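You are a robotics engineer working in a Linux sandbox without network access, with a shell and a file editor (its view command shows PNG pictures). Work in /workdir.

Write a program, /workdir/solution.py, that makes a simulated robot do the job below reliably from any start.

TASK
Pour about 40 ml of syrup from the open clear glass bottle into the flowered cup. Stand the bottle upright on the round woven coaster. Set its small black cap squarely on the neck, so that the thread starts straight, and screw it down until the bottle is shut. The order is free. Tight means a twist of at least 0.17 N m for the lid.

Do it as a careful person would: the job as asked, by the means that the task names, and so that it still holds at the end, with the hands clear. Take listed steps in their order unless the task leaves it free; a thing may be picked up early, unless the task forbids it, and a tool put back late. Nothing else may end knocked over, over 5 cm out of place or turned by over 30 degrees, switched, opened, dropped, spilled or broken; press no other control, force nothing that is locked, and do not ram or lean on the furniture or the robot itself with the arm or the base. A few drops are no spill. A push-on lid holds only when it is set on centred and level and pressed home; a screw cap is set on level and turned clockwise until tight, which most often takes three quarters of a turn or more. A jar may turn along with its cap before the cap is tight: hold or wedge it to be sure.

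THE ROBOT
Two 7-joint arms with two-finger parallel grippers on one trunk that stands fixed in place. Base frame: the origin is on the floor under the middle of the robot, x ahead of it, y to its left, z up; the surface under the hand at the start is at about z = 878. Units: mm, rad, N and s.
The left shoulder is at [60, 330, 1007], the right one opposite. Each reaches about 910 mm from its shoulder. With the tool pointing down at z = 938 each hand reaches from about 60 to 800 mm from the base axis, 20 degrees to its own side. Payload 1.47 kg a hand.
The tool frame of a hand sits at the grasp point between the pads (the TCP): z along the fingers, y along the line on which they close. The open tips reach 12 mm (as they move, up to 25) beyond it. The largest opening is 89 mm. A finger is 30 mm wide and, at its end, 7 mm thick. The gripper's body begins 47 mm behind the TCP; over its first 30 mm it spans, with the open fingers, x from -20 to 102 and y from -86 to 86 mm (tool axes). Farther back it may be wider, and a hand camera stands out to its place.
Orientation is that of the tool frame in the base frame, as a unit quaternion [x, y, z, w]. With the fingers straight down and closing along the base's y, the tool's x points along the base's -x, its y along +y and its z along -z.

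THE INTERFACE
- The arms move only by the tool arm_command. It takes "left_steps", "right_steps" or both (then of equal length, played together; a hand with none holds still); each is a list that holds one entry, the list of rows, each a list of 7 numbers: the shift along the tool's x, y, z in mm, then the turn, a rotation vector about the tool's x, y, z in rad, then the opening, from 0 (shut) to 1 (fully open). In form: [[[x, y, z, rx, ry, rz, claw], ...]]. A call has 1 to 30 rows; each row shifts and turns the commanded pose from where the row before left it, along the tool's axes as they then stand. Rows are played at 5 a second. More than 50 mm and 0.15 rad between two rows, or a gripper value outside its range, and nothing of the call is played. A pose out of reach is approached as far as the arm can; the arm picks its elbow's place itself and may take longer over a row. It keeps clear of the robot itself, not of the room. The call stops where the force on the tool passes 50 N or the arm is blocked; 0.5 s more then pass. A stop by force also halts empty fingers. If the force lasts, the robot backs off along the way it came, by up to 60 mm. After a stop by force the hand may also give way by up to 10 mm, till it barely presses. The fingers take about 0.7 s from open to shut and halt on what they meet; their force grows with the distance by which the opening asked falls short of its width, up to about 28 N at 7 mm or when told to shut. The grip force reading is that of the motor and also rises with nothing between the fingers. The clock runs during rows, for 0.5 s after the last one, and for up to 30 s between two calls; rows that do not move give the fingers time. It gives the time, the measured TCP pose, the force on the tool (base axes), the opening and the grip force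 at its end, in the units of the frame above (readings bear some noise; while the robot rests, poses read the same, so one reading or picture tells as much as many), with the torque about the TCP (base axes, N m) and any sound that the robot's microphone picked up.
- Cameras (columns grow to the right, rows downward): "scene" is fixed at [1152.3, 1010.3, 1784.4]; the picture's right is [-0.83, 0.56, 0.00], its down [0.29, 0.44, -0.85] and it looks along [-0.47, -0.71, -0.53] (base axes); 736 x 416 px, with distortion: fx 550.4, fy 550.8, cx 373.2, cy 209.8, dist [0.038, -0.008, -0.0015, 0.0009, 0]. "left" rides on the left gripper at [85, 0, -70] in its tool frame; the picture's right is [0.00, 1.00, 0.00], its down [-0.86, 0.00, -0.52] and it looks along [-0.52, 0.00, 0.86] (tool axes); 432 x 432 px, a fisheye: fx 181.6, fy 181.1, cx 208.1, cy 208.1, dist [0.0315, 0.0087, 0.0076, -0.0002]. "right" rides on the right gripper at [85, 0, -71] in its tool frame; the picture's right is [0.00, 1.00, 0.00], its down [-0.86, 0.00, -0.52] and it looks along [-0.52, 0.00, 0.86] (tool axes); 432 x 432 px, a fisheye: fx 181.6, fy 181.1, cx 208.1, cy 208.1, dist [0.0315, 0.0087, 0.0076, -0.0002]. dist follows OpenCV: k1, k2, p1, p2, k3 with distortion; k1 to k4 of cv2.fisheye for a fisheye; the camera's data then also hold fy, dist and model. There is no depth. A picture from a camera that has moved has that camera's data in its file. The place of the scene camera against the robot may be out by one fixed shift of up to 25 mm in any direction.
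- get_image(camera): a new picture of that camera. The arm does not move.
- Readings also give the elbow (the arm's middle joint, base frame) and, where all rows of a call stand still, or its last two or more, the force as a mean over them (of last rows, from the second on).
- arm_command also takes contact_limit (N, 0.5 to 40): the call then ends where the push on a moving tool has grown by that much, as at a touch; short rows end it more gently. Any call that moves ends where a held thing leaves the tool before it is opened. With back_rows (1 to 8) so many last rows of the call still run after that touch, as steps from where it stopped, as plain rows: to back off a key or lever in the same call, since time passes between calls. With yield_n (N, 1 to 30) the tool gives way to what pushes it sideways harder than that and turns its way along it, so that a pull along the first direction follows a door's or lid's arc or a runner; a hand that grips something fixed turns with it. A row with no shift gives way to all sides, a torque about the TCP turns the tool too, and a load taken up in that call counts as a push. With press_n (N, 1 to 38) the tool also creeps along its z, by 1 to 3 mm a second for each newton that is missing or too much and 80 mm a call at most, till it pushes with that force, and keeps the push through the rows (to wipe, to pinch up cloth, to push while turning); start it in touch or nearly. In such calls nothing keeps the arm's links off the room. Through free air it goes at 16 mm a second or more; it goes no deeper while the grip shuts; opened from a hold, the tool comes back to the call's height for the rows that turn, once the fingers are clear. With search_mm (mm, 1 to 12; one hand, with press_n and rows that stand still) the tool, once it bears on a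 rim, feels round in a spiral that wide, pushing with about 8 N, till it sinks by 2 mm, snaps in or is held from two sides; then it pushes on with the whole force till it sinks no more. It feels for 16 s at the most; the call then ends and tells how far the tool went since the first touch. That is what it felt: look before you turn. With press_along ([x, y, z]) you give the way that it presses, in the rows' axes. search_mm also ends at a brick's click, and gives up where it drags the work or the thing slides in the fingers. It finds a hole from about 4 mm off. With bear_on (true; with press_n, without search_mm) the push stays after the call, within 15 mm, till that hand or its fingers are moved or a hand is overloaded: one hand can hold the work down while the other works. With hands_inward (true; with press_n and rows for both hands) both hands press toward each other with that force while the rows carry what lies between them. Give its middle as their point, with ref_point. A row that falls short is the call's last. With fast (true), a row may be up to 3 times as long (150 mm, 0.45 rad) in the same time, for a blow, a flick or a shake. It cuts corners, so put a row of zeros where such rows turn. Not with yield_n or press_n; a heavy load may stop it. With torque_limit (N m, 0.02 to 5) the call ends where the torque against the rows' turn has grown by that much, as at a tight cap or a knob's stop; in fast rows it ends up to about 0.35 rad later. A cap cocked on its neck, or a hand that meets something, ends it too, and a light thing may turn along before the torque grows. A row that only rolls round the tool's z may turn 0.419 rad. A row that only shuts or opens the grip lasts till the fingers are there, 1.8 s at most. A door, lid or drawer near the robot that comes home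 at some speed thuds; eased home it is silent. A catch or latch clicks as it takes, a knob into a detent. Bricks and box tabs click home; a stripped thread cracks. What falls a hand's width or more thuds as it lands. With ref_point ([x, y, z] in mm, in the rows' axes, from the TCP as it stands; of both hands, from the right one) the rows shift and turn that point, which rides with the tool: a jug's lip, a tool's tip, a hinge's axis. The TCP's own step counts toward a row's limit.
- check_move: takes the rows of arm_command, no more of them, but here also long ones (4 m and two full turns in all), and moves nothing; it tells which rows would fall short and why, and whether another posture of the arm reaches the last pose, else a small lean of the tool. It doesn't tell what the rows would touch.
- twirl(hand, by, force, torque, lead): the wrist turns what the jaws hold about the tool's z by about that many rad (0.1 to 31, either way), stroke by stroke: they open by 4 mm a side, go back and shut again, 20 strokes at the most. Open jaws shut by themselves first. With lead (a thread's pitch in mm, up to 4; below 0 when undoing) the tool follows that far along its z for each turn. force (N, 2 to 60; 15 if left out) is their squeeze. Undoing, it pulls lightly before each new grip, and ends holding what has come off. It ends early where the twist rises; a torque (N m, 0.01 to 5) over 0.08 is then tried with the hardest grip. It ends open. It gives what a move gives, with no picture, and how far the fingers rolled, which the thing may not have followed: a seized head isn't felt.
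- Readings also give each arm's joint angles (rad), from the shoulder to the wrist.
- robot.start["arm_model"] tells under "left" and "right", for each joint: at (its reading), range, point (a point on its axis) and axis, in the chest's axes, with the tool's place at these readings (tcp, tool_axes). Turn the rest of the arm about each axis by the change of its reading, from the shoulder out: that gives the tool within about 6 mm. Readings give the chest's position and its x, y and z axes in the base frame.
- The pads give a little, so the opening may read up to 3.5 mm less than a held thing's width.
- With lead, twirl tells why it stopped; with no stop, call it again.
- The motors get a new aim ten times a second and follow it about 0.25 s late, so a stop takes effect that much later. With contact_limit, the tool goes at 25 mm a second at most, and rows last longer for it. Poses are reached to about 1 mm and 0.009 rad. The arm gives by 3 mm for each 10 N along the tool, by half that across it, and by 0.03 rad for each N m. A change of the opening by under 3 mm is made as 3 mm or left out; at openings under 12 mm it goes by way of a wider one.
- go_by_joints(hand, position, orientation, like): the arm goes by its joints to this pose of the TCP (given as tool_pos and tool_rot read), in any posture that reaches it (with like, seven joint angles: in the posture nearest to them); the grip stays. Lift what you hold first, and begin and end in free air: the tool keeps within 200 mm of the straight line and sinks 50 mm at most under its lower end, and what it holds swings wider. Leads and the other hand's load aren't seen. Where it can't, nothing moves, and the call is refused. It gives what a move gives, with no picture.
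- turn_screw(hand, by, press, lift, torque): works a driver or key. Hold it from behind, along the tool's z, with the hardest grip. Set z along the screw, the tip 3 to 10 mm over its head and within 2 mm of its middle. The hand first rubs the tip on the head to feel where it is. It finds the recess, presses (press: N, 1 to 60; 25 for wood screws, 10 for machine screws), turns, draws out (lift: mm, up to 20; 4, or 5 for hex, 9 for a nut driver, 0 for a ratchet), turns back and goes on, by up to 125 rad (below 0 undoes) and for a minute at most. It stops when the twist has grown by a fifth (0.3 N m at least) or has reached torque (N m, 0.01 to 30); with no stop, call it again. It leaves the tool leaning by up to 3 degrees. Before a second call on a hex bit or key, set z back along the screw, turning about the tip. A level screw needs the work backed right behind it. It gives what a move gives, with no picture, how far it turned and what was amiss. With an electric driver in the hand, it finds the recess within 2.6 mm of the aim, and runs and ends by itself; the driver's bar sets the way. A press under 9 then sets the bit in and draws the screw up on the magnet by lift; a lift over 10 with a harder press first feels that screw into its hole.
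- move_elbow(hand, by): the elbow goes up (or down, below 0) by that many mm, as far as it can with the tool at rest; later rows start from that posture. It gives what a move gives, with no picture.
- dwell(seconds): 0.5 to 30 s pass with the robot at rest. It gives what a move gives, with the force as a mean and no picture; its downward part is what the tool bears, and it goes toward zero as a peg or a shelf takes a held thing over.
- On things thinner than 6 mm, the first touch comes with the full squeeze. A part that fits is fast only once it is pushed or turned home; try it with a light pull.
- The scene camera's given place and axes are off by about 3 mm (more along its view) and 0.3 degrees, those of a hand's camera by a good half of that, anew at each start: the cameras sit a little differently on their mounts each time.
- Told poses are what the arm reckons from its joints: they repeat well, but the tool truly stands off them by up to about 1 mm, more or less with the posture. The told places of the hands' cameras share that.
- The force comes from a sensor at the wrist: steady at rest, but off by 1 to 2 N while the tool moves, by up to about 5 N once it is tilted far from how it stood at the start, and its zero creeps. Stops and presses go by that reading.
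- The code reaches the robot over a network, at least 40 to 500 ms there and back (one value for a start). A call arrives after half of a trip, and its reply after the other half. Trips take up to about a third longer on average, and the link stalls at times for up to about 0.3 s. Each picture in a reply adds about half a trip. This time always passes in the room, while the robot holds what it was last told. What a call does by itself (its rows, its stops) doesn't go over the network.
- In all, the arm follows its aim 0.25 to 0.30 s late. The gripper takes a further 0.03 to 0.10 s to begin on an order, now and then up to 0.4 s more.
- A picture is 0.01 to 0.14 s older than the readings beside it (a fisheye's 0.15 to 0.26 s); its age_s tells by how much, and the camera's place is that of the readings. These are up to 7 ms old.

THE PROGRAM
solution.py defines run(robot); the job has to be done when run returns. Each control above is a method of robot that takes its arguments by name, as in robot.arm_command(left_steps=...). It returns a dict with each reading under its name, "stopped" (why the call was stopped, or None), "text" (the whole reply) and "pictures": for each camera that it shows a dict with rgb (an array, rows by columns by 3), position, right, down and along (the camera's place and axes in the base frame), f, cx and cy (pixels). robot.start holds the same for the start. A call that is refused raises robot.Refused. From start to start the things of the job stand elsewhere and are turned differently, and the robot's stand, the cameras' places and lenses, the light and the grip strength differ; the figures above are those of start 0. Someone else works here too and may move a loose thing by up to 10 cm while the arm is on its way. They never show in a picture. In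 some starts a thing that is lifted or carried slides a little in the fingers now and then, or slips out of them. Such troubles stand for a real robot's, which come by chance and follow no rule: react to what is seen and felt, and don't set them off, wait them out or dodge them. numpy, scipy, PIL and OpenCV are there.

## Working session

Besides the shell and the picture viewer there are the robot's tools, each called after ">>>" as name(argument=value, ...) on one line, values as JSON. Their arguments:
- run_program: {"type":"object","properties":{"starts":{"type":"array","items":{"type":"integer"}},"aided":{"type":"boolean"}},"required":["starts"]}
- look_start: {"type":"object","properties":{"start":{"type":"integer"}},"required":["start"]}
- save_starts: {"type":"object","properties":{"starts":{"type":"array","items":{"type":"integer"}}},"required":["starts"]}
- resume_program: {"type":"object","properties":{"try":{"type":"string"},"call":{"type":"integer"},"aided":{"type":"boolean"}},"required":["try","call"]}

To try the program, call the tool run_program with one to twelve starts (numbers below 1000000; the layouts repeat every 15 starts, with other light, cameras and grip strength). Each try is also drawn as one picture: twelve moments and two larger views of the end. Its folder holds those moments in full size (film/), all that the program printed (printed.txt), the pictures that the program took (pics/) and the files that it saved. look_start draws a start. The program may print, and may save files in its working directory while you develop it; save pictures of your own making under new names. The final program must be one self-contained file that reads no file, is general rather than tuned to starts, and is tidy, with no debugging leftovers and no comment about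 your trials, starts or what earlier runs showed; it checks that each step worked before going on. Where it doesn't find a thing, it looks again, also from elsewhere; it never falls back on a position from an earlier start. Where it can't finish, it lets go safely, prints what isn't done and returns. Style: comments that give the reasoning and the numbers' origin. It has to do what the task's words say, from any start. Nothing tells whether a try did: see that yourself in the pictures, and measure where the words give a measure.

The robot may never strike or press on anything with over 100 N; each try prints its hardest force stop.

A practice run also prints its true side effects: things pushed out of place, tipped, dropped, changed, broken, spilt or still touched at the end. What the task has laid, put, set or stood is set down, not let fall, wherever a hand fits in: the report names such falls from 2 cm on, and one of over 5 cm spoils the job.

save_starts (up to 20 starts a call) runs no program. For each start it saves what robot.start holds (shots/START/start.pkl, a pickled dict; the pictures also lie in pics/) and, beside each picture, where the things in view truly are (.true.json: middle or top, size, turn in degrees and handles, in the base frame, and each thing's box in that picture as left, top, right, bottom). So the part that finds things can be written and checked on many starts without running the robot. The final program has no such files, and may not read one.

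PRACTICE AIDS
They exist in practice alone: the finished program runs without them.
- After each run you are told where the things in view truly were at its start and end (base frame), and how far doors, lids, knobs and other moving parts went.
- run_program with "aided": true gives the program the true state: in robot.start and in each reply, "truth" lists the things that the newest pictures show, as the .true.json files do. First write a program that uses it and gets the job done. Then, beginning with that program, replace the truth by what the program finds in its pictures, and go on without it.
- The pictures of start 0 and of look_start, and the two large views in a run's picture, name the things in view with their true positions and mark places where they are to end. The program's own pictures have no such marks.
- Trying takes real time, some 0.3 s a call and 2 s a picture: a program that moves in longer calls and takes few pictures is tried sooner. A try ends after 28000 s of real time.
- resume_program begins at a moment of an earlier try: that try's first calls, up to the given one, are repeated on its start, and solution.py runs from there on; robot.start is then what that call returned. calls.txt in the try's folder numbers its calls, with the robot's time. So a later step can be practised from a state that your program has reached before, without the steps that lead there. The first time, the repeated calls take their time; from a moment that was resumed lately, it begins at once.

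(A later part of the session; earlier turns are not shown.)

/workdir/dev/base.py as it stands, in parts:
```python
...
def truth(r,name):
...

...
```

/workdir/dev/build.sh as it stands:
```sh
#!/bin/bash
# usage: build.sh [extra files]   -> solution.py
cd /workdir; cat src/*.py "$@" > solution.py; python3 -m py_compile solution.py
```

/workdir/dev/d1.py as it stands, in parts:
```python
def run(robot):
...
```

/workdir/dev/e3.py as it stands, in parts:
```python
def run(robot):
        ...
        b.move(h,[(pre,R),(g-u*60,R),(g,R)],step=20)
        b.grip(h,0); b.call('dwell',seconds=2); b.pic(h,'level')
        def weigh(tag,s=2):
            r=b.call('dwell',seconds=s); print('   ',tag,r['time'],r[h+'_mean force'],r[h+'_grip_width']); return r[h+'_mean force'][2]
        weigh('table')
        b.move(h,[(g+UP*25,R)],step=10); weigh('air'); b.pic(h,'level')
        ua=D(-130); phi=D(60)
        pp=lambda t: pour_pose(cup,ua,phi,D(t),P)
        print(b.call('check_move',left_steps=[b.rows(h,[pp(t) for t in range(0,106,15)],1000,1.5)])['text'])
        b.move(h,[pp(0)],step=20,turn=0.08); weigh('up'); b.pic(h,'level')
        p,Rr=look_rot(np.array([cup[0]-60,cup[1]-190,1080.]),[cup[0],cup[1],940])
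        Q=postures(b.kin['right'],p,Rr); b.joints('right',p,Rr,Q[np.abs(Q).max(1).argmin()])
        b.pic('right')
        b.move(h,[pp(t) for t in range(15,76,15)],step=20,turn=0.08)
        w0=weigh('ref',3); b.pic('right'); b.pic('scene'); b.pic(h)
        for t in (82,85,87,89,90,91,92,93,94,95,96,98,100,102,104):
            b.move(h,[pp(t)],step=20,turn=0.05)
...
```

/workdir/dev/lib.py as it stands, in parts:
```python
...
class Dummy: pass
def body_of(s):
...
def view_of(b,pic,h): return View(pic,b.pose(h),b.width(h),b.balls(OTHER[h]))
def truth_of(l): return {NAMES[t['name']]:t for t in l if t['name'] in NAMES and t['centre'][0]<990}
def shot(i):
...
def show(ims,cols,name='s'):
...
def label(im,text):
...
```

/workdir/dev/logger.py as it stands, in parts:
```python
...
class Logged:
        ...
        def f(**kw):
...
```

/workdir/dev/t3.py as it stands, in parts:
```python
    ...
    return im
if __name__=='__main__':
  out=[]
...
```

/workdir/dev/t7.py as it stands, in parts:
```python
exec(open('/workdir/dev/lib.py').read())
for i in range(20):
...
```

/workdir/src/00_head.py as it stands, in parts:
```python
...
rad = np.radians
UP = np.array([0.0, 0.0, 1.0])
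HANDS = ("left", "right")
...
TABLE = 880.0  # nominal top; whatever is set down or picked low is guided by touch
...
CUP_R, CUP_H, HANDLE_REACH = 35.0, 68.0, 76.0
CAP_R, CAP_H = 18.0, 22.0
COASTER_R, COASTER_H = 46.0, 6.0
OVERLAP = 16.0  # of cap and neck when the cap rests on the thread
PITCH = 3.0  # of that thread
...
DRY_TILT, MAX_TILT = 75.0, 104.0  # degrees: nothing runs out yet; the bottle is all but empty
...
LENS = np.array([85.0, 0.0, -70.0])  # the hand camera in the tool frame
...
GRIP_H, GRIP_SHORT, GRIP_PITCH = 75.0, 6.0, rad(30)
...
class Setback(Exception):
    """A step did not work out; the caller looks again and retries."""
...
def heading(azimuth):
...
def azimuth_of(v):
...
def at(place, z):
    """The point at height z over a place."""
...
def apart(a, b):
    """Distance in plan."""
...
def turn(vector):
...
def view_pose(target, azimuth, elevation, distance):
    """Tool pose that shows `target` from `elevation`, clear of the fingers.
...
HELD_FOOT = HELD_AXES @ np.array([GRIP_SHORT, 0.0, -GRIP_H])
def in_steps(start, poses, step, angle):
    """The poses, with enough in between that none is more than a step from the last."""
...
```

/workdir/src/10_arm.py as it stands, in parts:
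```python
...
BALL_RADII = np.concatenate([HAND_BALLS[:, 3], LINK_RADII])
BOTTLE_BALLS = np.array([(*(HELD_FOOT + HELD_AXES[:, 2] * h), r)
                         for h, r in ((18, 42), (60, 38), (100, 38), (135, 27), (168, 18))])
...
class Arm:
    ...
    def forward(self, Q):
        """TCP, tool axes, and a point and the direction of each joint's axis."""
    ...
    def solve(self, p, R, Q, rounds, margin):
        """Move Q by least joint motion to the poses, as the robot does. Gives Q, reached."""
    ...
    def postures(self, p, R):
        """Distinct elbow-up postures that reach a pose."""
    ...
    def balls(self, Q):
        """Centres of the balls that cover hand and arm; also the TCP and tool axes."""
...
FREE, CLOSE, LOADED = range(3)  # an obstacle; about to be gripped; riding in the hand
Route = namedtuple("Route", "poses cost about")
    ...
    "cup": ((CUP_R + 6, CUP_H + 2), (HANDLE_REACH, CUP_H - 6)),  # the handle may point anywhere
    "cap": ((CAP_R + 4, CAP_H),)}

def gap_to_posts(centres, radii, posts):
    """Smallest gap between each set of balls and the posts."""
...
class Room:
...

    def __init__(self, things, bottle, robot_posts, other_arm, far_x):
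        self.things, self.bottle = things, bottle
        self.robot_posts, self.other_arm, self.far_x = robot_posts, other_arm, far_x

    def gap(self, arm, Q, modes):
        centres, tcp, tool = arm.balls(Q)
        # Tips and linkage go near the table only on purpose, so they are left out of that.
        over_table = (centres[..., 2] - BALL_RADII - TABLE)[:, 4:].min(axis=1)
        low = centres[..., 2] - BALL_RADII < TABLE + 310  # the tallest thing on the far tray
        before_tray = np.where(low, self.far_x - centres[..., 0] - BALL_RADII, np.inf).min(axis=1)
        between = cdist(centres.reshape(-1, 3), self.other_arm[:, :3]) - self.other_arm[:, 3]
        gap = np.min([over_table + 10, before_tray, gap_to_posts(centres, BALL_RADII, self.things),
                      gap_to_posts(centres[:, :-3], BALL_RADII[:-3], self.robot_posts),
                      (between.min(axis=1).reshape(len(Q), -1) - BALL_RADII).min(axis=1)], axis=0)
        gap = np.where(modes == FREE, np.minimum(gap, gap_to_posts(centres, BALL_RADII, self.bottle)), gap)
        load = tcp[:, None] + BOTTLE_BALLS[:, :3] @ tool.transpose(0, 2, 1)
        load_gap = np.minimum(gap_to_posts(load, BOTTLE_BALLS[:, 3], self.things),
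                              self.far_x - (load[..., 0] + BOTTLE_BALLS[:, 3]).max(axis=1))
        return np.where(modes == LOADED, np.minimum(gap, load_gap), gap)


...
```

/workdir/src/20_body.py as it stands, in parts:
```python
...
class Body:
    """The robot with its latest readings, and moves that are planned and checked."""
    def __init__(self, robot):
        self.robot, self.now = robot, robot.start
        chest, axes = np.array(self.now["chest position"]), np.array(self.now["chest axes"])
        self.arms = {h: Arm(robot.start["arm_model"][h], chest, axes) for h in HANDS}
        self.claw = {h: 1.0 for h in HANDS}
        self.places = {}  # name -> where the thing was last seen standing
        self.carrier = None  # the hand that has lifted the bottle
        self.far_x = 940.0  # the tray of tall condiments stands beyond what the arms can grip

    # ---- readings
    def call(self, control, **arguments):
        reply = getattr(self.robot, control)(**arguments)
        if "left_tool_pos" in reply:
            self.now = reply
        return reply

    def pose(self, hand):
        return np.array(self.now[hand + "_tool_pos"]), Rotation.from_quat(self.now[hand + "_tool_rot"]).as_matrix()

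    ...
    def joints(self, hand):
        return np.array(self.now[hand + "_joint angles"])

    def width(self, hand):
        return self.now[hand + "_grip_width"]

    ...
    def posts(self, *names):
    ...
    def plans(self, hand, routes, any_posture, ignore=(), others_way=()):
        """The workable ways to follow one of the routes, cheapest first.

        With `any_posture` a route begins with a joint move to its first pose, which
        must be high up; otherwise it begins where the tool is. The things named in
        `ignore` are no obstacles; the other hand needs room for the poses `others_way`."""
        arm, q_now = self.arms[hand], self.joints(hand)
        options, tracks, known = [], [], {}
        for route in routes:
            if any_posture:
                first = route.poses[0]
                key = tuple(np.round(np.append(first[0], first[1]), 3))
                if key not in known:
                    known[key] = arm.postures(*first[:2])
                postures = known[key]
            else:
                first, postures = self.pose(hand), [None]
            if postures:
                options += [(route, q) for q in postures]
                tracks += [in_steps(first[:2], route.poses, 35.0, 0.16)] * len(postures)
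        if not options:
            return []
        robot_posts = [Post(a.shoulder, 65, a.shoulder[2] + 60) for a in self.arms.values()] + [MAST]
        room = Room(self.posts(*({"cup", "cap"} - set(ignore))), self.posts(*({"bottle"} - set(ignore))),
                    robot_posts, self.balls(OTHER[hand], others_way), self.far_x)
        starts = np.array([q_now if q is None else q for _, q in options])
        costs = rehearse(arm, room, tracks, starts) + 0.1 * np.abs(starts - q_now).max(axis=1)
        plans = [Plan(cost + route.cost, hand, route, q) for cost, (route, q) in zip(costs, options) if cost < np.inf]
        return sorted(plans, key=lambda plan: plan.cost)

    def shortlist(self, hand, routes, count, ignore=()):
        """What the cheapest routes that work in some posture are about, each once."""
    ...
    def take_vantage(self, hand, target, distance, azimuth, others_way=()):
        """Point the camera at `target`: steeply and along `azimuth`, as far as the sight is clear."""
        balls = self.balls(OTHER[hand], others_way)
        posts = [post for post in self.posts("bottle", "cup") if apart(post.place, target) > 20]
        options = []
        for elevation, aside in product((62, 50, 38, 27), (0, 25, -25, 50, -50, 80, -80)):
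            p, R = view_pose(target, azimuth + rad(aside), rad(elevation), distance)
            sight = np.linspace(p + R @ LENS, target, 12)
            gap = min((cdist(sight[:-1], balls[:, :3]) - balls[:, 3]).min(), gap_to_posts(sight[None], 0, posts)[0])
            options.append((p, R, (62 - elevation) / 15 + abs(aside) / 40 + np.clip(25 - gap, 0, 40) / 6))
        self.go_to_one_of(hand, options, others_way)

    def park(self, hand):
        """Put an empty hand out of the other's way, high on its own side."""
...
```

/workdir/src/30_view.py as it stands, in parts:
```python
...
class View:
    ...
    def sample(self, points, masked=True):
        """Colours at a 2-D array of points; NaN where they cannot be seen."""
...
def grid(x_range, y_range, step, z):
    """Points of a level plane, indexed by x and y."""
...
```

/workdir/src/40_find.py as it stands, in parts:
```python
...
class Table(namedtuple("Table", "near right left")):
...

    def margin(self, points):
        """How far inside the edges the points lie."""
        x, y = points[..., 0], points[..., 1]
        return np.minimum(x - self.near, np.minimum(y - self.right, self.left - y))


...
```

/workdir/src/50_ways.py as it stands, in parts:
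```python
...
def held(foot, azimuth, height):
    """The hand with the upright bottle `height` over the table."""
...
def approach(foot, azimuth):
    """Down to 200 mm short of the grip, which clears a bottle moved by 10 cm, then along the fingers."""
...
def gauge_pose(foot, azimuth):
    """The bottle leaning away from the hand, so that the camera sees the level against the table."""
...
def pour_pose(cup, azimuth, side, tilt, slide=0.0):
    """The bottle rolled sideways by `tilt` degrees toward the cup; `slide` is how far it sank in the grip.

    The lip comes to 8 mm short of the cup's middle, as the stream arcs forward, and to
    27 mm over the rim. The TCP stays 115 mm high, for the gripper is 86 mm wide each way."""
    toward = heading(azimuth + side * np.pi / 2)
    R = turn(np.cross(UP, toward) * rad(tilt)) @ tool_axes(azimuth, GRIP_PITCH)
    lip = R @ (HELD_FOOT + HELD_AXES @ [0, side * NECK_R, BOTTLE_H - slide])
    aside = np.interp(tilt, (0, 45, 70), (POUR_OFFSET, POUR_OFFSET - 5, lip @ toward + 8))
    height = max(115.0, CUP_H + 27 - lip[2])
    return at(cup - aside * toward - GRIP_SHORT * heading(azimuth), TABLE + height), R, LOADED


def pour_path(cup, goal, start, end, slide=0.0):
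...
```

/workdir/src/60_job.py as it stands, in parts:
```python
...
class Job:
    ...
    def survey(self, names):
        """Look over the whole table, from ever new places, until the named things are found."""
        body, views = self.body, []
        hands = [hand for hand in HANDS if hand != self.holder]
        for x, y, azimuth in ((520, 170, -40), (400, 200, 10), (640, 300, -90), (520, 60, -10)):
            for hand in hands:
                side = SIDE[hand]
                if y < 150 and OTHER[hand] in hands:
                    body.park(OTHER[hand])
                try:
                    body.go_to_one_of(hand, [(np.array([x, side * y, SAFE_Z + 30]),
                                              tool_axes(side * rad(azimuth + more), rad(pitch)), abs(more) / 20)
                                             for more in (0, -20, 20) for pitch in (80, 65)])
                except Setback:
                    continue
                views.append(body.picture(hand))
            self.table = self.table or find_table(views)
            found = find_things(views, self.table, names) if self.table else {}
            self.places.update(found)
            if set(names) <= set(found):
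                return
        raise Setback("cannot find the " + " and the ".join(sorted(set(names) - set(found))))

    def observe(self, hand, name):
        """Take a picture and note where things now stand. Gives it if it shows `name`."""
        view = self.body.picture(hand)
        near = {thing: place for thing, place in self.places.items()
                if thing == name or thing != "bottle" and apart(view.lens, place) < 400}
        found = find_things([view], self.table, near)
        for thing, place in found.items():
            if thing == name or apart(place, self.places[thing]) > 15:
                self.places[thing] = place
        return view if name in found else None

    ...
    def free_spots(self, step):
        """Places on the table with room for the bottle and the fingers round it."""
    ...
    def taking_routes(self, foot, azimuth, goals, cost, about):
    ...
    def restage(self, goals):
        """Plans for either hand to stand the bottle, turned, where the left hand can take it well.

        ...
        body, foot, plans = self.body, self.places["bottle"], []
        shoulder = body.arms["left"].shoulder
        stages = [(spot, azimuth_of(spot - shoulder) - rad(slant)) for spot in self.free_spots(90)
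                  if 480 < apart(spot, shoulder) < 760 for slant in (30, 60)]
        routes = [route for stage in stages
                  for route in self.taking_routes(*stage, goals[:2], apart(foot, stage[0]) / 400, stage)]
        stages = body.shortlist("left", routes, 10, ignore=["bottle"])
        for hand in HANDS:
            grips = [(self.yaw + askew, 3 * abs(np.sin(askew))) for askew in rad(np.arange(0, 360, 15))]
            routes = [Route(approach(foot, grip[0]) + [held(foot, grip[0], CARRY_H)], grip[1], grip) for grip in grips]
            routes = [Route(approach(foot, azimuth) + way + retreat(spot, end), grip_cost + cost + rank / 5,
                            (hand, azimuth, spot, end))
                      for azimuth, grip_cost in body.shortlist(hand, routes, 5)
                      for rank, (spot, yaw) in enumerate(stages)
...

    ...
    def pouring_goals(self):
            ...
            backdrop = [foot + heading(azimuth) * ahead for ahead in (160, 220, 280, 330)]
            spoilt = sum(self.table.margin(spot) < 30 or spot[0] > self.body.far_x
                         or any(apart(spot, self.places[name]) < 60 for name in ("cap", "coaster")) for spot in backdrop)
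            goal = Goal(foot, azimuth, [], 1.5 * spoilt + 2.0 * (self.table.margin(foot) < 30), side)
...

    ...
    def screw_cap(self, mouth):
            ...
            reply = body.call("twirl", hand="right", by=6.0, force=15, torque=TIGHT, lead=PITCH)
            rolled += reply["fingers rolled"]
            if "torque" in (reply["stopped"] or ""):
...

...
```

```bash
cd /workdir && cat > dev/fake.py <<'E'
exec(open('/workdir/dev/lib.py').read())
CAPS={2:(630,-200),5:(530,-100),11:(630,-300),14:(580,-150)}
class Refused(Exception): pass
class Fake:
    Refused=Refused
    def __init__(s,i,seed=0):
        st,V,T=shot(i); s.table=find_table(V); s.start=st; b=body_of(st); s.arms=b.arms
        s.q={h:b.joints(h) for h in HANDS}; s.w={h:89. for h in HANDS}; s.t=0; s.pics=0; s.calls=0
        s.P={n:at(t['centre'],TABLE) for n,t in T.items()}; s.yaw=rad(T['bottle']['yaw'])
        if 'cap' not in s.P: s.P['cap']=at(CAPS[i%15],TABLE)
        rng=np.random.default_rng(seed*100+i); s.moved=None
        if seed:
            for _ in range(200):
                n=rng.choice(list(s.P)); p=s.P[n]+heading(rng.uniform(0,7))*rng.uniform(50,100)
                if s.table.margin(p)>45 and all(apart(p,s.P[m])>100 for m in s.P if m!=n) and min(apart(p,a.shoulder) for a in s.arms.values())<{'cap':640}.get(n,875):
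                    s.P[n]=p; s.moved=n; break
            s.yaw+=rng.uniform(-1.5,1.5)
        s.hold=None; s.grasps=0; s.hascap=False
    def pose(s,h):
        p,R,_,_=s.arms[h].forward(s.q[h][None]); return p[0],R[0]
    def reply(s,**k):
        s.calls+=1; d=dict(stopped=None,text='',time=s.t)
        for h in HANDS:
            p,R=s.pose(h); d[h+'_tool_pos']=p; d[h+'_tool_rot']=Rotation.from_matrix(R).as_quat(); d[h+'_joint angles']=s.q[h]; d[h+'_grip_width']=s.w[h]
        d.update(k); return d
    def follow(s,h,rows):
        p,R=s.pose(h); q=s.q[h][None]; ok=True
        for r in rows:
            p1=p+R@r[:3]; R1=R@turn(r[3:6])
            for pp,RR in in_steps((p,R),[(p1,R1)],30,0.12):
                q,re=s.arms[h].solve(pp,RR,q,10,0.02); ok&=bool(re[0])
            p,R=p1,R1
        return q[0],ok
    def check_move(s,**k):
        h='left' if 'left_steps' in k else 'right'
        return dict(text='ok' if s.follow(h,k[h+'_steps'][0])[1] else 'would fall short')
    def arm_command(s,contact_limit=None,press_n=None,**k):
        h='left' if 'left_steps' in k else 'right'; rows=k[h+'_steps'][0]; s.t+=len(rows)*.2+.5; stop=None
        p,R=s.pose(h)
        if contact_limit:
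            z=TABLE+GRIP_H if s.hold and s.hold[0]==h else TABLE+23+(R[2,0]**2>.01)*3
            rows=[[*(R.T@(UP*(z-p[2]))),0,0,0,rows[0][6]]]; stop='touch'
        if press_n: rows=[[*(R.T@(UP*-26)),0,0,0,rows[0][6]]]
        s.q[h],ok=s.follow(h,rows); p,R=s.pose(h); claw=rows[-1][6]*89
        if s.hold and s.hold[0]==h:
            s.P['bottle']=at(p+R@HELD_FOOT,TABLE); s.yaw=azimuth_of(R[:,1])+s.hold[1]
            if claw>0: s.hold=None; s.w[h]=claw
        elif claw==0 and s.w[h]>36:
            if apart(p+R@HELD_FOOT,s.P['bottle'])<10 and p[2]<1000:
                s.hold=(h,s.yaw-azimuth_of(R[:,1])); s.w[h]=2*np.hypot(37.5*np.cos(s.hold[1]),26*np.sin(s.hold[1])); s.grasps+=1; s.ws=getattr(s,'ws',[])+[(h[0],int(s.w[h]))]
            else: s.w[h]=35.3; s.cappitch=int(round(np.degrees(np.arcsin(min(1,-R[2,2])))))
        elif claw>0: s.w[h]=claw
        return s.reply(stopped=stop)
    def go_by_joints(s,hand,position,orientation,like):
        q,ok=s.arms[hand].solve(np.array(position),Rotation.from_quat(orientation).as_matrix(),np.array([like]),20,0.02)
        if not ok[0]: raise Refused()
        s.q[hand]=q[0]; s.t+=6; return s.reply()
    def dwell(s,seconds): s.t+=seconds; return s.reply()
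    def twirl(s,**k): s.t+=35; return s.reply(stopped='torque',**{'fingers rolled':4.5})
def picture(b,hand):
    v=Dummy(); p,R=b.pose(hand); v.lens=p+R@LENS; F.pics+=1; F.t+=1; return v
Body.picture=picture
find_table_real=find_table
def run_one(i,seed):
    global F,find_table,find_things,fit_bottle,read_level,next_tilt,locate_held_cap,locate_neck,print
    find_table=find_table_real; F=Fake(i,seed); find_table=lambda v:F.table
    find_things=lambda v,t,near:{n:F.P[n].copy() for n in near}
    fit_bottle=lambda v,t,near:(F.P['bottle'].copy(),F.yaw)
    lv=iter([110,90,70,70,70,70,70,70]); read_level=lambda *a:(next(lv),0.)
    next_tilt=lambda *a:98.; locate_held_cap=lambda v,c,slid:c; locate_neck=lambda v,p:F.P['bottle'].copy()
    msgs=[]; import builtins; print=lambda *a:msgs.append(' '.join(map(str,a))); t=time.time()
    try: run(F)
    except (GiveUp,Setback) as e: msgs.append('GIVEUP '+str(e))
    print=builtins.print
    print(i,seed,F.moved,'cpu %.0f sim %.0f pics %d'%(time.time()-t,F.t,F.pics),getattr(F,'ws',0),getattr(F,'cappitch',0),msgs,flush=True)
if __name__=='__main__':
    for seed in eval(sys.argv[2]):
        for i in eval(sys.argv[1]): run_one(i,seed)
E
export OMP_NUM_THREADS=1 OPENBLAS_NUM_THREADS=1; (timeout 560 python3 dev/fake.py 'range(0,15,2)' '[0]' > /tmp/a.txt 2>&1 &) ; timeout 560 python3 dev/fake.py 'range(1,15,2)' '[0]' > /tmp/b.txt 2>&1; sleep 5; cat /tmp/a.txt /tmp/b.txt | cut -c1-400
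```

```text
0 0 None cpu 17 sim 198 pics 20 0 0 ['Setback: no clear way for the arm.', 'Setback: no clear way for the arm.', 'Setback: no clear way for the arm.', 'Setback: no clear way for the arm.', 'Setback: no clear way for the arm.', 'Setback: no clear way for the arm.', 'GIVEUP too many setbacks']
2 0 None cpu 16 sim 96 pics 20 0 0 ['Setback: no clear way for the arm.', 'Setback: no clear way for the arm.', 'Setback: no clear way for the arm.', 'Setback: no clear way for the arm.', 'Setback: no clear way for the arm.', 'Setback: no clear way for the arm.', 'GIVEUP too many setbacks']
4 0 None cpu 16 sim 136 pics 20 0 0 ['Setback: no clear way for the arm.', 'Setback: no clear way for the arm.', 'Setback: no clear way for the arm.', 'Setback: no clear way for the arm.', 'Setback: no clear way for the arm.', 'Setback: no clear way for the arm.', 'GIVEUP too many setbacks']
6 0 None cpu 15 sim 91 pics 20 0 0 ['Setback: no clear way for the arm.', 'Setback: no clear way for the arm.', 'Setback: no clear way for the arm.', 'Setback: no clear way for the arm.', 'Setback: no clear way for the arm.', 'Setback: no clear way for the arm.', 'GIVEUP too many setbacks']
8 0 None cpu 16 sim 164 pics 20 0 0 ['Setback: no clear way for the arm.', 'Setback: no clear way for the arm.', 'Setback: no clear way for the arm.', 'Setback: no clear way for the arm.', 'Setback: no clear way for the arm.', 'Setback: no clear way for the arm.', 'GIVEUP too many setbacks']
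10 0 None cpu 16 sim 91 pics 20 0 0 ['Setback: no clear way for the arm.', 'Setback: no clear way for the arm.', 'Setback: no clear way for the arm.', 'Setback: no clear way for the arm.', 'Setback: no clear way for the arm.', 'Setback: no clear way for the arm.', 'GIVEUP too many setbacks']
12 0 None cpu 16 sim 164 pics 20 0 0 ['Setback: no clear way for the arm.', 'Setback: no clear way for the arm.', 'Setback: no clear way for the arm.', 'Setback: no clear way for the arm.', 'Setback: no clear way for the arm.', 'Setback: no clear way for the arm.', 'GIVEUP too many setbacks']
1 0 None cpu 15 sim 79 pics 20 0 0 ['Setback: no clear way for the arm.', 'Setback: no clear way for the arm.', 'Setback: no clear way for the arm.', 'Setback: no clear way for the arm.', 'Setback: no clear way for the arm.', 'Setback: no clear way for the arm.', 'GIVEUP too many setbacks']
3 0 None cpu 16 sim 107 pics 20 0 0 ['Setback: no clear way for the arm.', 'Setback: no clear way for the arm.', 'Setback: no clear way for the arm.', 'Setback: no clear way for the arm.', 'Setback: no clear way for the arm.', 'Setback: no clear way for the arm.', 'GIVEUP too many setbacks']
5 0 None cpu 16 sim 169 pics 20 0 0 ['Setback: no clear way for the arm.', 'Setback: no clear way for the arm.', 'Setback: no clear way for the arm.', 'Setback: no clear way for the arm.', 'Setback: no clear way for the arm.', 'Setback: no clear way for the arm.', 'GIVEUP too many setbacks']
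7 0 None cpu 16 sim 117 pics 20 0 0 ['Setback: no clear way for the arm.', 'Setback: no clear way for the arm.', 'Setback: no clear way for the arm.', 'Setback: no clear way for the arm.', 'Setback: no clear way for the arm.', 'Setback: no clear way for the arm.', 'GIVEUP too many setbacks']
9 0 None cpu 16 sim 109 pics 20 0 0 ['Setback: no clear way for the arm.', 'Setback: no clear way for the arm.', 'Setback: no clear way for the arm.', 'Setback: no clear way for the arm.', 'Setback: no clear way for the arm.', 'Setback: no clear way for the arm.', 'GIVEUP too many setbacks']
11 0 None cpu 16 sim 110 pics 20 0 0 ['Setback: no clear way for the arm.', 'Setback: no clear way for the arm.', 'Setback: no clear way for the arm.', 'Setback: no clear way for the arm.', 'Setback: no clear way for the arm.', 'Setback: no clear way for the arm.', 'GIVEUP too many setbacks']
13 0 None cpu 16 sim 98 pics 20 0 0 ['Setback: no clear way for the arm.', 'Setback: no clear way for the arm.', 'Setback: no clear way for the arm.', 'Setback: no clear way for the arm.', 'Setback: no clear way for the arm.', 'Setback: no clear way for the arm.', 'GIVEUP too many setbacks']
```

```bash
cd /workdir && cat > dev/t8.py <<'E'
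exec(open('/workdir/dev/fake.py').read().split("if __name__")[0])
F=Fake(6); j=Job(F); j.table=F.table; j.places.update(F.P); b=j.body
for h in HANDS: b.park(h)
print(len(j.pouring_goals()))
cup=F.P['cup']; arm=b.arms['left']
for az,side in ((-60,1),(-60,-1)):
  g=Goal(cup-150*heading(rad(az)+side*np.pi/2),rad(az),[],0,side)
  poses=[held(g.foot,g.azimuth,35),gauge_pose(g.foot,g.azimuth)]+pour_path(cup,g,0,104)
  for q in arm.postures(*poses[0][:2]):
    print(az,side,q); Q=q[None]
    for p,R,m in poses:
        Q,ok=arm.solve(p,R,Q,20,0.02); c,tcp,tool=arm.balls(Q); load=tcp[:,None]+BOTTLE_BALLS[:,:3]@tool.transpose(0,2,1)
        print('  ',p,ok,Q[0],(c[0,4:,2]-BALL_RADII[4:]-TABLE).min().round(),gap_to_posts(c,BALL_RADII,b.posts('cup')),gap_to_posts(load,BOTTLE_BALLS[:,3],b.posts('cup')))
E
python3 dev/t8.py | head -50
```

```text
0
-60 1 [ 0.55  0.41 -0.68  2.04 -1.5  -1.09 -2.22]
   [564.1 116.2 990. ] [ True] [ 0.55  0.41 -0.68  2.04 -1.5  -1.09 -2.22] 50.0 [38.25] [32.]
   [580.23  88.26 985.51] [ True] [ 0.7   0.58 -0.76  1.46 -2.1  -1.08 -1.41] 99.0 [35.85] [32.2]
   [564.1 116.2 995. ] [ True] [ 0.43  0.37 -0.54  2.03 -1.55 -1.04 -2.2 ] 55.0 [42.64] [32.]
   [565.53 117.02 995.  ] [ True] [ 0.37  0.49 -0.52  1.88 -1.61 -1.2  -1.9 ] 57.0 [32.36] [44.82]
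   [566.96 117.85 995.  ] [ True] [ 0.31  0.61 -0.49  1.74 -1.62 -1.36 -1.65] 60.0 [25.92] [49.73]
   [568.39 118.67 995.  ] [ True] [ 0.25  0.72 -0.44  1.61 -1.6  -1.49 -1.42] 66.0 [13.12] [49.55]
   [587.12 129.49 995.  ] [ True] [ 0.16  0.89 -0.39  1.38 -1.56 -1.62 -1.14] 53.0 [-5.49] [32.7]
   [593.99 133.45 995.  ] [ True] [ 0.02  0.99 -0.19  1.24 -1.6  -1.64 -0.9 ] 37.0 [-2.2] [23.73]
   [593.38 133.1  995.  ] [ True] [-0.08  1.05 -0.01  1.21 -1.62 -1.64 -0.71] 3.0 [8.73] [17.49]
   [ 599.04  136.37 1013.74] [ True] [-0.15  1.09  0.12  1.18 -1.61 -1.64 -0.48] -9.0 [16.05] [23.24]
-60 1 [ 1.85 -1.01 -1.6   2.38 -0.84  0.12  2.78]
   [564.1 116.2 990. ] [ True] [ 1.85 -1.01 -1.6   2.38 -0.84  0.12  2.78] 50.0 [38.25] [32.]
   [580.23  88.26 985.51] [ True] [ 2.08 -0.76 -1.57  2.09 -0.66  0.6   2.88] 99.0 [35.86] [32.2]
   [564.1 116.2 995. ] [ True] [ 1.85 -1.   -1.58  2.38 -0.78  0.12  2.75] 55.0 [42.64] [31.99]
   [565.53 117.02 995.  ] [ True] [ 1.86 -1.16 -1.54  2.31 -0.66  0.31  2.78] 57.0 [32.58] [44.9]
   [566.96 117.85 995.  ] [ True] [ 1.89 -1.28 -1.53  2.25 -0.52  0.45  2.82] 60.0 [25.98] [49.78]
   [568.39 118.67 995.  ] [ True] [ 1.91 -1.37 -1.54  2.18 -0.4   0.55  2.89] 66.0 [13.13] [49.57]
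   [587.12 129.49 995.  ] [ True] [ 1.96 -1.46 -1.55  2.05 -0.27  0.67  2.95] 53.0 [-5.53] [32.65]
   [593.99 133.45 995.  ] [ True] [ 1.98 -1.53 -1.56  1.98 -0.15  0.74  3.03] 39.0 [-2.47] [23.82]
   [593.38 133.1  995.  ] [ True] [ 1.99 -1.5  -1.62  1.97  0.11  0.76  3.03] 29.0 [8.73] [17.49]
   [ 599.04  136.37 1013.74] [ True] [ 2.01 -1.41 -1.66  1.94  0.42  0.81  3.03] 43.0 [16.05] [23.22]
-60 1 [ 1.24 -0.07 -1.    2.3   1.52  0.64  1.1 ]
   [564.1 116.2 990. ] [ True] [ 1.24 -0.07 -1.    2.3   1.52  0.64  1.1 ] 50.0 [38.25] [32.]
   [580.23  88.26 985.51] [ True] [ 1.23  0.11 -0.91  2.07  0.81  0.67  1.86] 99.0 [35.85] [32.19]
   [564.1 116.2 995. ] [ True] [ 1.23 -0.08 -0.98  2.3   1.49  0.63  1.12] 55.0 [42.46] [32.29]
   [565.53 117.02 995.  ] [ True] [ 1.19  0.04 -1.06  2.23  1.45  0.9   1.38] 57.0 [32.56] [44.64]
   [566.96 117.85 995.  ] [ True] [ 1.1   0.2  -1.09  2.15  1.5   1.21  1.58] 60.0 [25.88] [49.69]
   [568.39 118.67 995.  ] [ True] [ 0.96  0.35 -1.06  2.08  1.56  1.48  1.77] 66.0 [13.12] [49.56]
   [587.12 129.49 995.  ] [ True] [ 0.77  0.52 -0.98  1.94  1.65  1.74  1.97] 53.0 [-5.44] [32.72]
   [593.99 133.45 995.  ] [ True] [ 0.64  0.61 -0.9   1.88  1.72  1.89  2.17] 39.0 [-2.17] [23.72]
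   [593.38 133.1  995.  ] [ True] [ 0.55  0.66 -0.82  1.87  1.8   1.99  2.36] 29.0 [8.74] [17.47]
   [ 599.04  136.37 1013.74] [ True] [ 0.48  0.67 -0.75  1.86  1.88  2.06  2.6 ] 43.0 [16.05] [23.19]
-60 1 [-1.    0.79  1.36  1.87 -2.9  -0.4  -1.24]
   [564.1 116.2 990. ] [ True] [-1.    0.79  1.36  1.87 -2.9  -0.4  -1.24] 50.0 [38.25] [32.]
   [580.23  88.26 985.51] [ True] [-0.18  0.56  0.64  1.37 -3.03 -0.84 -0.8 ] 99.0 [35.84] [32.2]
   [564.1 116.2 995. ] [ True] [-0.97  0.68  1.21  1.9  -2.52 -0.45 -1.6 ] 55.0 [42.57] [32.]
   [565.53 117.02 995.  ] [ True] [-0.82  0.71  1.04  1.77 -2.46 -0.64 -1.44] 57.0 [32.4] [44.97]
   [566.96 117.85 995.  ] [ True] [-0.71  0.78  0.92  1.64 -2.42 -0.81 -1.26] 60.0 [25.94] [49.73]
   [568.39 118.67 995.  ] [ True] [-0.63  0.87  0.84  1.53 -2.38 -0.95 -1.09] 66.0 [13.13] [49.55]
   [587.12 129.49 995.  ] [ True] [-0.52  1.01  0.75  1.3  -2.35 -1.13 -0.88] 53.0 [-5.49] [32.65]
   [593.99 133.45 995.  ] [ True] [-0.47  1.12  0.72  1.18 -2.29 -1.24 -0.69] 39.0 [-2.21] [23.72]
   [593.38 133.1  995.  ] [ True] [-0.46  1.19  0.72  1.16 -2.21 -1.3  -0.54] 13.0 [8.72] [17.47]
   [ 599.04  136.37 1013.74] [ True] [-0.46  1.23  0.74  1.14 -2.11 -1.35 -0.36] -2.0 [16.03] [23.18]
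-60 1 [ 0.32 -0.03 -0.1   2.29  1.55  0.69  1.1 ]
   [564.1 116.2 990. ] [ True] [ 0.32 -0.03 -0.1   2.29  1.55  0.69  1.1 ] 50.0 [38.25] [32.]
   [580.23  88.26 985.51] [ True] [ 0.37  0.07 -0.02  2.09  0.7   0.62  1.94] 99.0 [35.85] [32.19]
   [564.1 116.2 995. ] [ True] [ 0.29 -0.04 -0.07  2.29  1.53  0.69  1.12] 55.0 [42.64] [32.]
   [565.53 117.02 995.  ] [ True] [ 0.25  0.02 -0.11  2.23  1.43  0.88  1.38] 57.0 [32.4] [44.85]Exception ignored on flushing sys.stdout:
BrokenPipeError: [Errno 32] Broken pipe
```

```bash
cd /workdir && python3 - <<'E'
s=open('/workdir/src/50_ways.py').read()
s=s.replace('''    27 mm over the rim. The TCP stays 115 mm high, for the gripper is 86 mm wide each way."""''','''    27 mm over the rim. The gripper is 86 mm wide each way, so it rolls over high up,
    clear of the cup wherever that is, and only then comes down beside it."""''')
s=s.replace("height = max(115.0, CUP_H + 27 - lip[2])","height = max(np.interp(tilt, (0, 45, DRY_TILT, 88), (115, 160, 160, 122)), CUP_H + 27 - lip[2])")
open('/workdir/src/50_ways.py','w').write(s)
E
cat > dev/f2.sh <<'E'
#!/bin/bash
cd /workdir; export OMP_NUM_THREADS=1 OPENBLAS_NUM_THREADS=1
timeout 560 python3 dev/fake.py "$1" "$3" > /tmp/a.txt 2>&1 &
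timeout 560 python3 dev/fake.py "$2" "$3" > /tmp/b.txt 2>&1; wait; cat /tmp/a.txt /tmp/b.txt | sed 's/Setback: //g' | cut -c1-260
E
chmod +x dev/f2.sh; dev/f2.sh 'range(0,15,2)' 'range(1,15,2)' '[0]'
```

```text
0 0 None cpu 28 sim 198 pics 20 0 0 ['no clear way for the arm.', 'no clear way for the arm.', 'no clear way for the arm.', 'no clear way for the arm.', 'no clear way for the arm.', 'no clear way for the arm.', 'GIVEUP too many setbacks']
2 0 None cpu 12 sim 277 pics 28 [('r', 52), ('l', 52), ('l', 52)] 90 []
4 0 None cpu 13 sim 280 pics 28 [('l', 69), ('l', 52), ('l', 52)] 90 []
6 0 None cpu 8 sim 223 pics 23 [('l', 52), ('l', 52)] 90 []
8 0 None cpu 14 sim 286 pics 28 [('r', 64), ('l', 52), ('l', 52)] 90 []
10 0 None cpu 20 sim 91 pics 20 0 0 ['no clear way for the arm.', 'no clear way for the arm.', 'no clear way for the arm.', 'no clear way for the arm.', 'no clear way for the arm.', 'no clear way for the arm.', 'GIVEUP too many setbacks']
12 0 None cpu 14 sim 274 pics 28 [('r', 53), ('l', 52), ('l', 52)] 90 []
14 0 None cpu 17 sim 266 pics 28 [('r', 58), ('l', 52), ('l', 52)] 90 []
1 0 None cpu 7 sim 231 pics 23 [('l', 52), ('l', 52)] 90 []
3 0 None cpu 15 sim 272 pics 28 [('r', 52), ('l', 52), ('l', 52)] 90 []
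5 0 None cpu 13 sim 278 pics 28 [('r', 58), ('l', 52), ('l', 52)] 90 []
7 0 None cpu 15 sim 262 pics 28 [('r', 52), ('l', 52), ('l', 52)] 90 []
9 0 None cpu 19 sim 141 pics 18 [('r', 64), ('l', 52)] 0 ['no clear way for the arm.', 'no clear way for the arm.', 'no clear way for the arm.', 'no clear way for the arm.', 'no clear way for the arm.', 'no clear way for the arm.', 'GIVEUP too many setbacks']
11 0 None cpu 8 sim 251 pics 23 [('l', 52), ('l', 52)] 90 []
13 0 None cpu 6 sim 53 pics 8 [('l', 52)] 0 ['no clear way for the arm.', 'no clear way for the arm.', 'no clear way for the arm.', 'no clear way for the arm.', 'no clear way for the arm.', 'no clear way for the arm.', 'GIVEUP too many setbacks']
```

```bash
cd /workdir && python3 - <<'E'
s=open('dev/fake.py').read()
s=s.replace("find_table_real=find_table\n","""find_table_real=find_table
import traceback
_init=Setback.__init__
def _i(self,msg):
    st=[f.name for f in traceback.extract_stack() if f.filename.startswith('src/')][2:]
    _init(self,'>'.join(st[:4])+':'+msg[:25]); TR.append('>'.join(st[:4]))
Setback.__init__=_i; TR=[]
""").replace("getattr(F,'cappitch',0),msgs,flush=True)","getattr(F,'cappitch',0),list(dict.fromkeys(TR)),'GIVEUP' if msgs and 'GIVEUP' in msgs[-1] else '',flush=True); TR.clear()")
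open('dev/fake.py','w').write(s)
E
dev/f2.sh '[0,6,9]' '[10,13,1,2]' '[0]'
```

```text
0 0 None cpu 27 sim 198 pics 20 0 0 ['pour>bring_bottle>take_bottle>begin'] GIVEUP
6 0 None cpu 8 sim 223 pics 23 [('l', 52), ('l', 52)] 90 [] 
9 0 None cpu 18 sim 141 pics 18 [('r', 64), ('l', 52)] 0 ['pour>look>take_vantage>go_to_one_of'] GIVEUP
10 0 None cpu 20 sim 91 pics 20 0 0 ['pour>bring_bottle>take_bottle>begin'] GIVEUP
13 0 None cpu 6 sim 53 pics 8 [('l', 52)] 0 ['pour>look>take_vantage>go_to_one_of'] GIVEUP
1 0 None cpu 7 sim 231 pics 23 [('l', 52), ('l', 52)] 90 [] 
2 0 None cpu 12 sim 277 pics 28 [('r', 52), ('l', 52), ('l', 52)] 90 [] 
```

```bash
cd /workdir && python3 - <<'E'
exec(open('dev/lib.py').read())
for i in range(15):
    s,V,_=shot(i); tb=find_table(V); T={}
    for f in glob.glob(f'shots/{i}/pics/*.true.json'):
        t=json.load(open(f)); T.update({x['name']+str(x['centre'][0]>990):x for x in (t if isinstance(t,list) else t['things'])})
    print(i,tb.near,tb.right,[(n[:8],t['centre'][0]-tb.near,t['centre'][1]-tb.right,t['size'][0],t['foot_top_z'][1]) for n,t in T.items() if t['centre'][0]>940][:4])
E
cat > dev/t8.py <<'E'
exec(open('/workdir/dev/fake.py').read().split("if __name__")[0])
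F=Fake(10); j=Job(F); j.table=F.table; j.places.update(F.P); b=j.body; j.yaw=F.yaw
for h in HANDS: b.park(h)
G=j.pouring_goals(); print([(g.foot,int(np.degrees(g.azimuth)),g.cost) for g in G])
old=Body.shortlist
def sl(s,h,r,c,ignore=()):
    o=old(s,h,r,c,ignore); print(h,len(r),o); return o
Body.shortlist=sl
print(len(j.restage(G)))
E
python3 dev/t8.py | cut -c1-900
```

```text
0 320.0 -168.0 []
1 376.0 -368.0 []
2 424.0 -368.0 []
3 376.0 -316.0 []
4 324.0 -164.0 []
5 324.0 -264.0 []
6 376.0 -372.0 []
7 372.0 -316.0 []
8 324.0 -268.0 []
9 320.0 -260.0 []
10 372.0 -364.0 []
11 424.0 -472.0 []
12 376.0 -316.0 []
13 372.0 -316.0 []
14 372.0 -268.0 []
[(array([733.89, 107.82, 880.  ]), -75, np.float64(0.0)), (array([444.11,  30.18, 880.  ]), -75, np.float64(0.0)), (array([718.9, 144. , 880. ]), -59, np.float64(0.0)), (array([589., 219., 880.]), 0, np.float64(0.0)), (array([439.,  69., 880.]), -90, np.float64(1.5)), (array([739.,  69., 880.]), -90, np.float64(0.0)), (array([627.82, -75.89, 880.  ]), 14, np.float64(1.5)), (array([664. , -60.9, 880. ]), 29, np.float64(1.5)), (array([589., -81., 880.]), 0, np.float64(0.0)), (array([514. , -60.9, 880. ]), -29, np.float64(0.0)), (array([459.1,  -6. , 880. ]), -59, np.float64(3.0)), (array([482.93, -37.07, 880.  ]), -45, np.float64(3.0))]
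left 20 [(array([790., 150., 880.]), np.float64(-0.7656154392866583))]
left 24 []
right 24 [(np.float64(0.8203047484373349), np.float64(3.6739403974420594e-16)), (np.float64(1.0821041362364845), np.float64(0.7764571353075624)), (np.float64(0.5585053606381853), np.float64(0.7764571353075631)), (np.float64(0.2967059728390362), np.float64(1.4999999999999998)), (np.float64(0.03490658503988664), np.float64(2.121320343559643))]
0
```

```bash
cd /workdir && cat >> dev/lib.py <<'E'
def views_of(run):
    "[(tag, hand, view, truth, readings)] of a logged run"
    s,log=pickle.load(open(f'{run}/log.pkl','rb')); b=body_of(s); out=[]; T=truth_of(s.get('truth',[]))
    for n,tag,kw,r in log:
        if 'left_tool_pos' in r: b.now=r
        if n=='get_image' and kw['camera']!='scene':
            T={**T,**truth_of(r.get('truth',[]))}; b.carrier=tag[1] if isinstance(tag,tuple) else None
            out.append((tag,kw['camera'],view_of(b,r['pictures'][kw['camera']],kw['camera']),T,b.now))
    return out
E
cat > dev/t7.py <<'E'
exec(open('/workdir/dev/lib.py').read())
ims=[]
for i in range(3):
    V=views_of(f'runs/008_start{i}'); print(find_table([v[2] for v in V[:2]]))
    for v in V[:2]:
        g=grid((300,1200),(-500,500),4,TABLE); im=label(v[2].sample(g)[::-1,::-1],i)
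        for x in (900,1000,1100): im[(1196-x)//4,:30]=(0,255,0)
        ims.append(im)
show(ims,6)
E
python3 dev/t7.py
```

```text
Table(near=np.float64(324.0), right=np.float64(-168.0), left=np.float64(476.0))
Table(near=np.float64(376.0), right=np.float64(-368.0), left=np.float64(272.0))
Table(near=np.float64(428.0), right=np.float64(-368.0), left=np.float64(276.0))
```

View /workdir/pics/s.png

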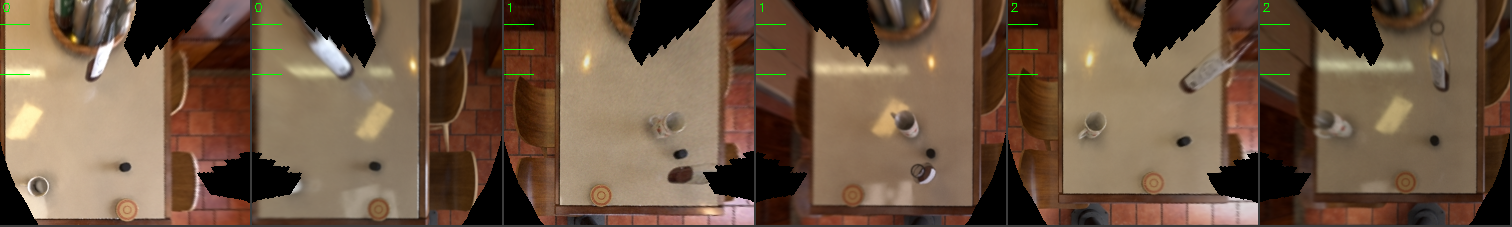

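```bash
cd /workdir && python3 - <<'E'
def sub(f,*pairs):
    s=open(f).read()
    for a,b in zip(pairs[::2],pairs[1::2]):
        assert a in s,(f,a)
        s=s.replace(a,b)
    open(f,'w').write(s)
open('dev/ed.py','w').write('''def sub(f,*pairs):
    s=open(f).read()
    for a,b in zip(pairs[::2],pairs[1::2]):
        assert a in s,(f,a)
        s=s.replace(a,b)
    open(f,'w').write(s)
''')
sub('src/10_arm.py','''    def __init__(self, things, bottle, robot_posts, other_arm, far_x):
        self.things, self.bottle = things, bottle
        self.robot_posts, self.other_arm, self.far_x = robot_posts, other_arm, far_x
''','''    def __init__(self, things, bottle, robot_posts, other_arm):
        self.things, self.bottle, self.robot_posts, self.other_arm = things, bottle, robot_posts, other_arm
''','''        low = centres[..., 2] - BALL_RADII < TABLE + 310  # the tallest thing on the far tray
        before_tray = np.where(low, self.far_x - centres[..., 0] - BALL_RADII, np.inf).min(axis=1)
''','','over_table + 10, before_tray, gap','over_table + 10, gap',
'''        load_gap = np.minimum(gap_to_posts(load, BOTTLE_BALLS[:, 3], self.things),
                              self.far_x - (load[..., 0] + BOTTLE_BALLS[:, 3]).max(axis=1))
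        return np.where(modes == LOADED, np.minimum(gap, load_gap), gap)''',
'''        return np.where(modes == LOADED, np.minimum(gap, gap_to_posts(load, BOTTLE_BALLS[:, 3], self.things)), gap)''',
'''    "cap": ((CAP_R + 4, CAP_H),)}''','''    "cap": ((CAP_R + 4, CAP_H),),
    "tray": ((TRAY_R, 310),)}  # with its tall condiments''')
sub('src/00_head.py','OVERLAP = 16.0','TRAY_R, TRAY_SETBACK = 150.0, 800.0  # the condiment tray, mid-table and this far from the near edge\nOVERLAP = 16.0')
sub('src/20_body.py','''        self.far_x = 940.0  # the tray of tall condiments stands beyond what the arms can grip
''','','''{"cup", "cap"}''','''{"cup", "cap", "tray"}''',', others_way), self.far_x)',', others_way))',
'''        for elevation, aside in product((62, 50, 38, 27), (0, 25, -25, 50, -50, 80, -80)):
            p, R = view_pose(target, azimuth + rad(aside), rad(elevation), distance)''',
'''        for elevation, aside, farther in product((62, 50, 38, 27), (0, 25, -25, 50, -50, 80, -80), (1, 1.3, 1.7)):
            p, R = view_pose(target, azimuth + rad(aside), rad(elevation), distance * farther)''',
'''            options.append((p, R, (62 - elevation) / 15 + abs(aside) / 40 + np.clip(25 - gap, 0, 40) / 6))''',
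'''            cost = (62 - elevation) / 15 + abs(aside) / 40 + 4 * (farther - 1) + np.clip(25 - gap, 0, 40) / 6
            options.append((p, R, cost))''')
sub('src/40_find.py','''    def margin(self, points):
        """How far inside the edges the points lie."""
        x, y = points[..., 0], points[..., 1]
        return np.minimum(x - self.near, np.minimum(y - self.right, self.left - y))
''','''    @property
    def tray(self):
        return np.array([self.near + TRAY_SETBACK, (self.right + self.left) / 2, TABLE])

    def margin(self, points):
        """How far the points lie inside the edges and off the tray."""
        x, y = points[..., 0], points[..., 1]
        off_tray = np.hypot(x - self.tray[0], y - self.tray[1]) - TRAY_R
        return np.min([x - self.near, y - self.right, self.left - y, off_tray], axis=0)
''')
sub('src/60_job.py',''' or spot[0] > self.body.far_x
''','\n','''            found = find_things(views, self.table, names) if self.table else {}
            self.places.update(found)
''','''            found = find_things(views, self.table, names) if self.table else {}
            self.places.update(found, **{"tray": self.table.tray} if self.table else {})
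''','''if thing == name or thing != "bottle" and apart(view.lens, place) < 400}''','''if thing == name or thing in ("cup", "cap", "coaster") and apart(view.lens, place) < 400}''',
'''        stages = [(spot, azimuth_of(spot - shoulder) - rad(slant)) for spot in self.free_spots(90)
                  if 480 < apart(spot, shoulder) < 760 for slant in (30, 60)]
        routes = [route for stage in stages
                  for route in self.taking_routes(*stage, goals[:2], apart(foot, stage[0]) / 400, stage)]
        stages = body.shortlist("left", routes, 10, ignore=["bottle"])
''','''        stages = [(spot, azimuth_of(spot - shoulder) - rad(slant)) for spot in self.free_spots(55)
                  if 420 < apart(spot, shoulder) < 820 for slant in (-20, 5, 30, 55)]
        routes = [Route(approach(*stage), apart(foot, stage[0]) / 400, stage) for stage in stages]
        routes = [route for stage in body.shortlist("left", routes, 50, ignore=["bottle"])
                  for route in self.taking_routes(*stage, goals[:3], apart(foot, stage[0]) / 400, stage)]
        stages = body.shortlist("left", routes, 24, ignore=["bottle"])
''','rank / 5','rank / 10','body.shortlist(hand, routes, 5)','body.shortlist(hand, routes, 4)')
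E
dev/f2.sh 'range(0,15,2)' 'range(1,15,2)' '[0]'
```

```text
0 0 None cpu 17 sim 279 pics 28 [('l', 52), ('l', 52), ('l', 52)] 90 ['cap>stand_for_capping>bring_bottle>begin'] 
2 0 None cpu 28 sim 273 pics 28 [('r', 52), ('l', 52), ('l', 52)] 90 [] 
4 0 None cpu 32 sim 273 pics 28 [('r', 53), ('l', 52), ('l', 52)] 90 [] 
6 0 None cpu 15 sim 223 pics 23 [('l', 52), ('l', 52)] 90 [] 
8 0 None cpu 30 sim 287 pics 28 [('r', 64), ('l', 52), ('l', 52)] 90 [] 
10 0 None cpu 29 sim 269 pics 28 [('r', 52), ('l', 52), ('l', 52)] 90 [] 
12 0 None cpu 30 sim 281 pics 28 [('r', 53), ('l', 52), ('l', 52)] 90 [] 
14 0 None cpu 33 sim 266 pics 28 [('r', 53), ('l', 52), ('l', 52)] 90 [] 
1 0 None cpu 14 sim 230 pics 23 [('l', 52), ('l', 52)] 90 [] 
3 0 None cpu 32 sim 276 pics 28 [('r', 52), ('l', 52), ('l', 52)] 90 [] 
5 0 None cpu 31 sim 270 pics 28 [('r', 58), ('l', 52), ('l', 52)] 90 [] 
7 0 None cpu 34 sim 262 pics 28 [('r', 52), ('l', 52), ('l', 52)] 90 [] 
9 0 None cpu 31 sim 274 pics 28 [('r', 64), ('l', 52), ('l', 52)] 75 [] 
11 0 None cpu 15 sim 251 pics 23 [('l', 52), ('l', 52)] 90 [] 
13 0 None cpu 13 sim 228 pics 23 [('l', 52), ('l', 52)] 90 [] 
```

```bash
cd /workdir && cat > dev/logger.py <<'E'

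import pickle, traceback, sys, os
np.set_printoptions(precision=2, suppress=True, linewidth=200)
NAMES={'syrup bottle':'bottle','floral cup':'cup','woven coaster':'coaster','lid':'cap'}
class Logged:
    def __init__(s, robot): s._r=robot; s.start=robot.start; s.Refused=robot.Refused; s.log=[]; s.truth={}; s.job=None; s.last=None; s._note(robot.start)
    def _note(s,r):
        for t in r.get('truth',[]):
            if t['name'] in NAMES and t['centre'][0]<990: s.truth[NAMES[t['name']]]=t
    def __getattr__(s,name):
        def f(**kw):
            st='>'.join(x.name for x in traceback.extract_stack() if x.name not in ('f','call','attempt','run','<module>','<lambda>') and 'solution' in x.filename)
            r=getattr(s._r,name)(**kw); b=s.job and s.job.body
            s.log.append((name,(st,b and b.carrier,b and {k:v.copy() for k,v in b.places.items()}),kw,dict(r))); s._note(r)
            if r.get('stopped') or name=='twirl' or 'search_mm' in kw or 'short' in r['text'][:300]:
                print(' ',len(s.log),r.get('time'),st,name,r.get('stopped'),{k:v for k,v in r.items() if not k.startswith(('left_','right_','chest')) and k not in('text','truth','pictures','stopped','time')}, r['text'][:200] if name=='check_move' else '')
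            return r
        return f
    def save(s): pickle.dump((dict(s.start),s.log),open('log.pkl','wb'))
_job_init=Job.__init__
def _ji(self,robot): _job_init(self,robot); robot.job=self
Job.__init__=_ji
_run=run
def run(robot):
    global ROBOT
    ROBOT=robot=Logged(robot)
    try: _run(robot)
    except Exception: traceback.print_exc(file=sys.stdout)
    finally:
        robot.save(); print('calls',len(robot.log),'time',robot.job.body.now['time'])
E
cat > dev/aid1.py <<'E'

CAPS=[(630,-200),(530,-100),(630,-300),(580,-150)]
def find_things(views,table,near):
    T=ROBOT.truth
    if 'cap' in near and 'cap' not in T: print('no cap in truth',[(t['name'],t['centre']) for t in ROBOT.log[-1][3].get('truth',[])])
    return {n:at(T[n]['centre'],TABLE) for n in near if n in T}
def fit_bottle(views,table,near): t=ROBOT.truth['bottle']; return at(t['centre'],TABLE),rad(t['yaw'])
TILTS=[86,89,91,93,95]; LV=[110,105,100,95,90,70]
def read_level(view):
    b=ROBOT.job.body; print('gauge',b.now['left_mean force'],b.now['left_wrist_torque'],b.width('left'),ROBOT.truth['bottle']); return (LV.pop(0) if LV else 70),0.
def next_tilt(*a): return TILTS.pop(0)
def locate_held_cap(view,guess,slid):
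    p,R=view.tool_pose; t=ROBOT.truth['cap']; c=R.T@(np.array(t['centre'])-11*UP-p); print('held cap',guess,c,t); return guess+[0,0,c[2]-guess[2]]*np.array(abs(c[2]-guess[2])>2)
def locate_neck(view,near): t=ROBOT.truth['bottle']; print('neck',near,t); return at(t['centre'],TABLE)
E
dev/build.sh dev/logger.py dev/aid1.py
```

```text
(no output)
```

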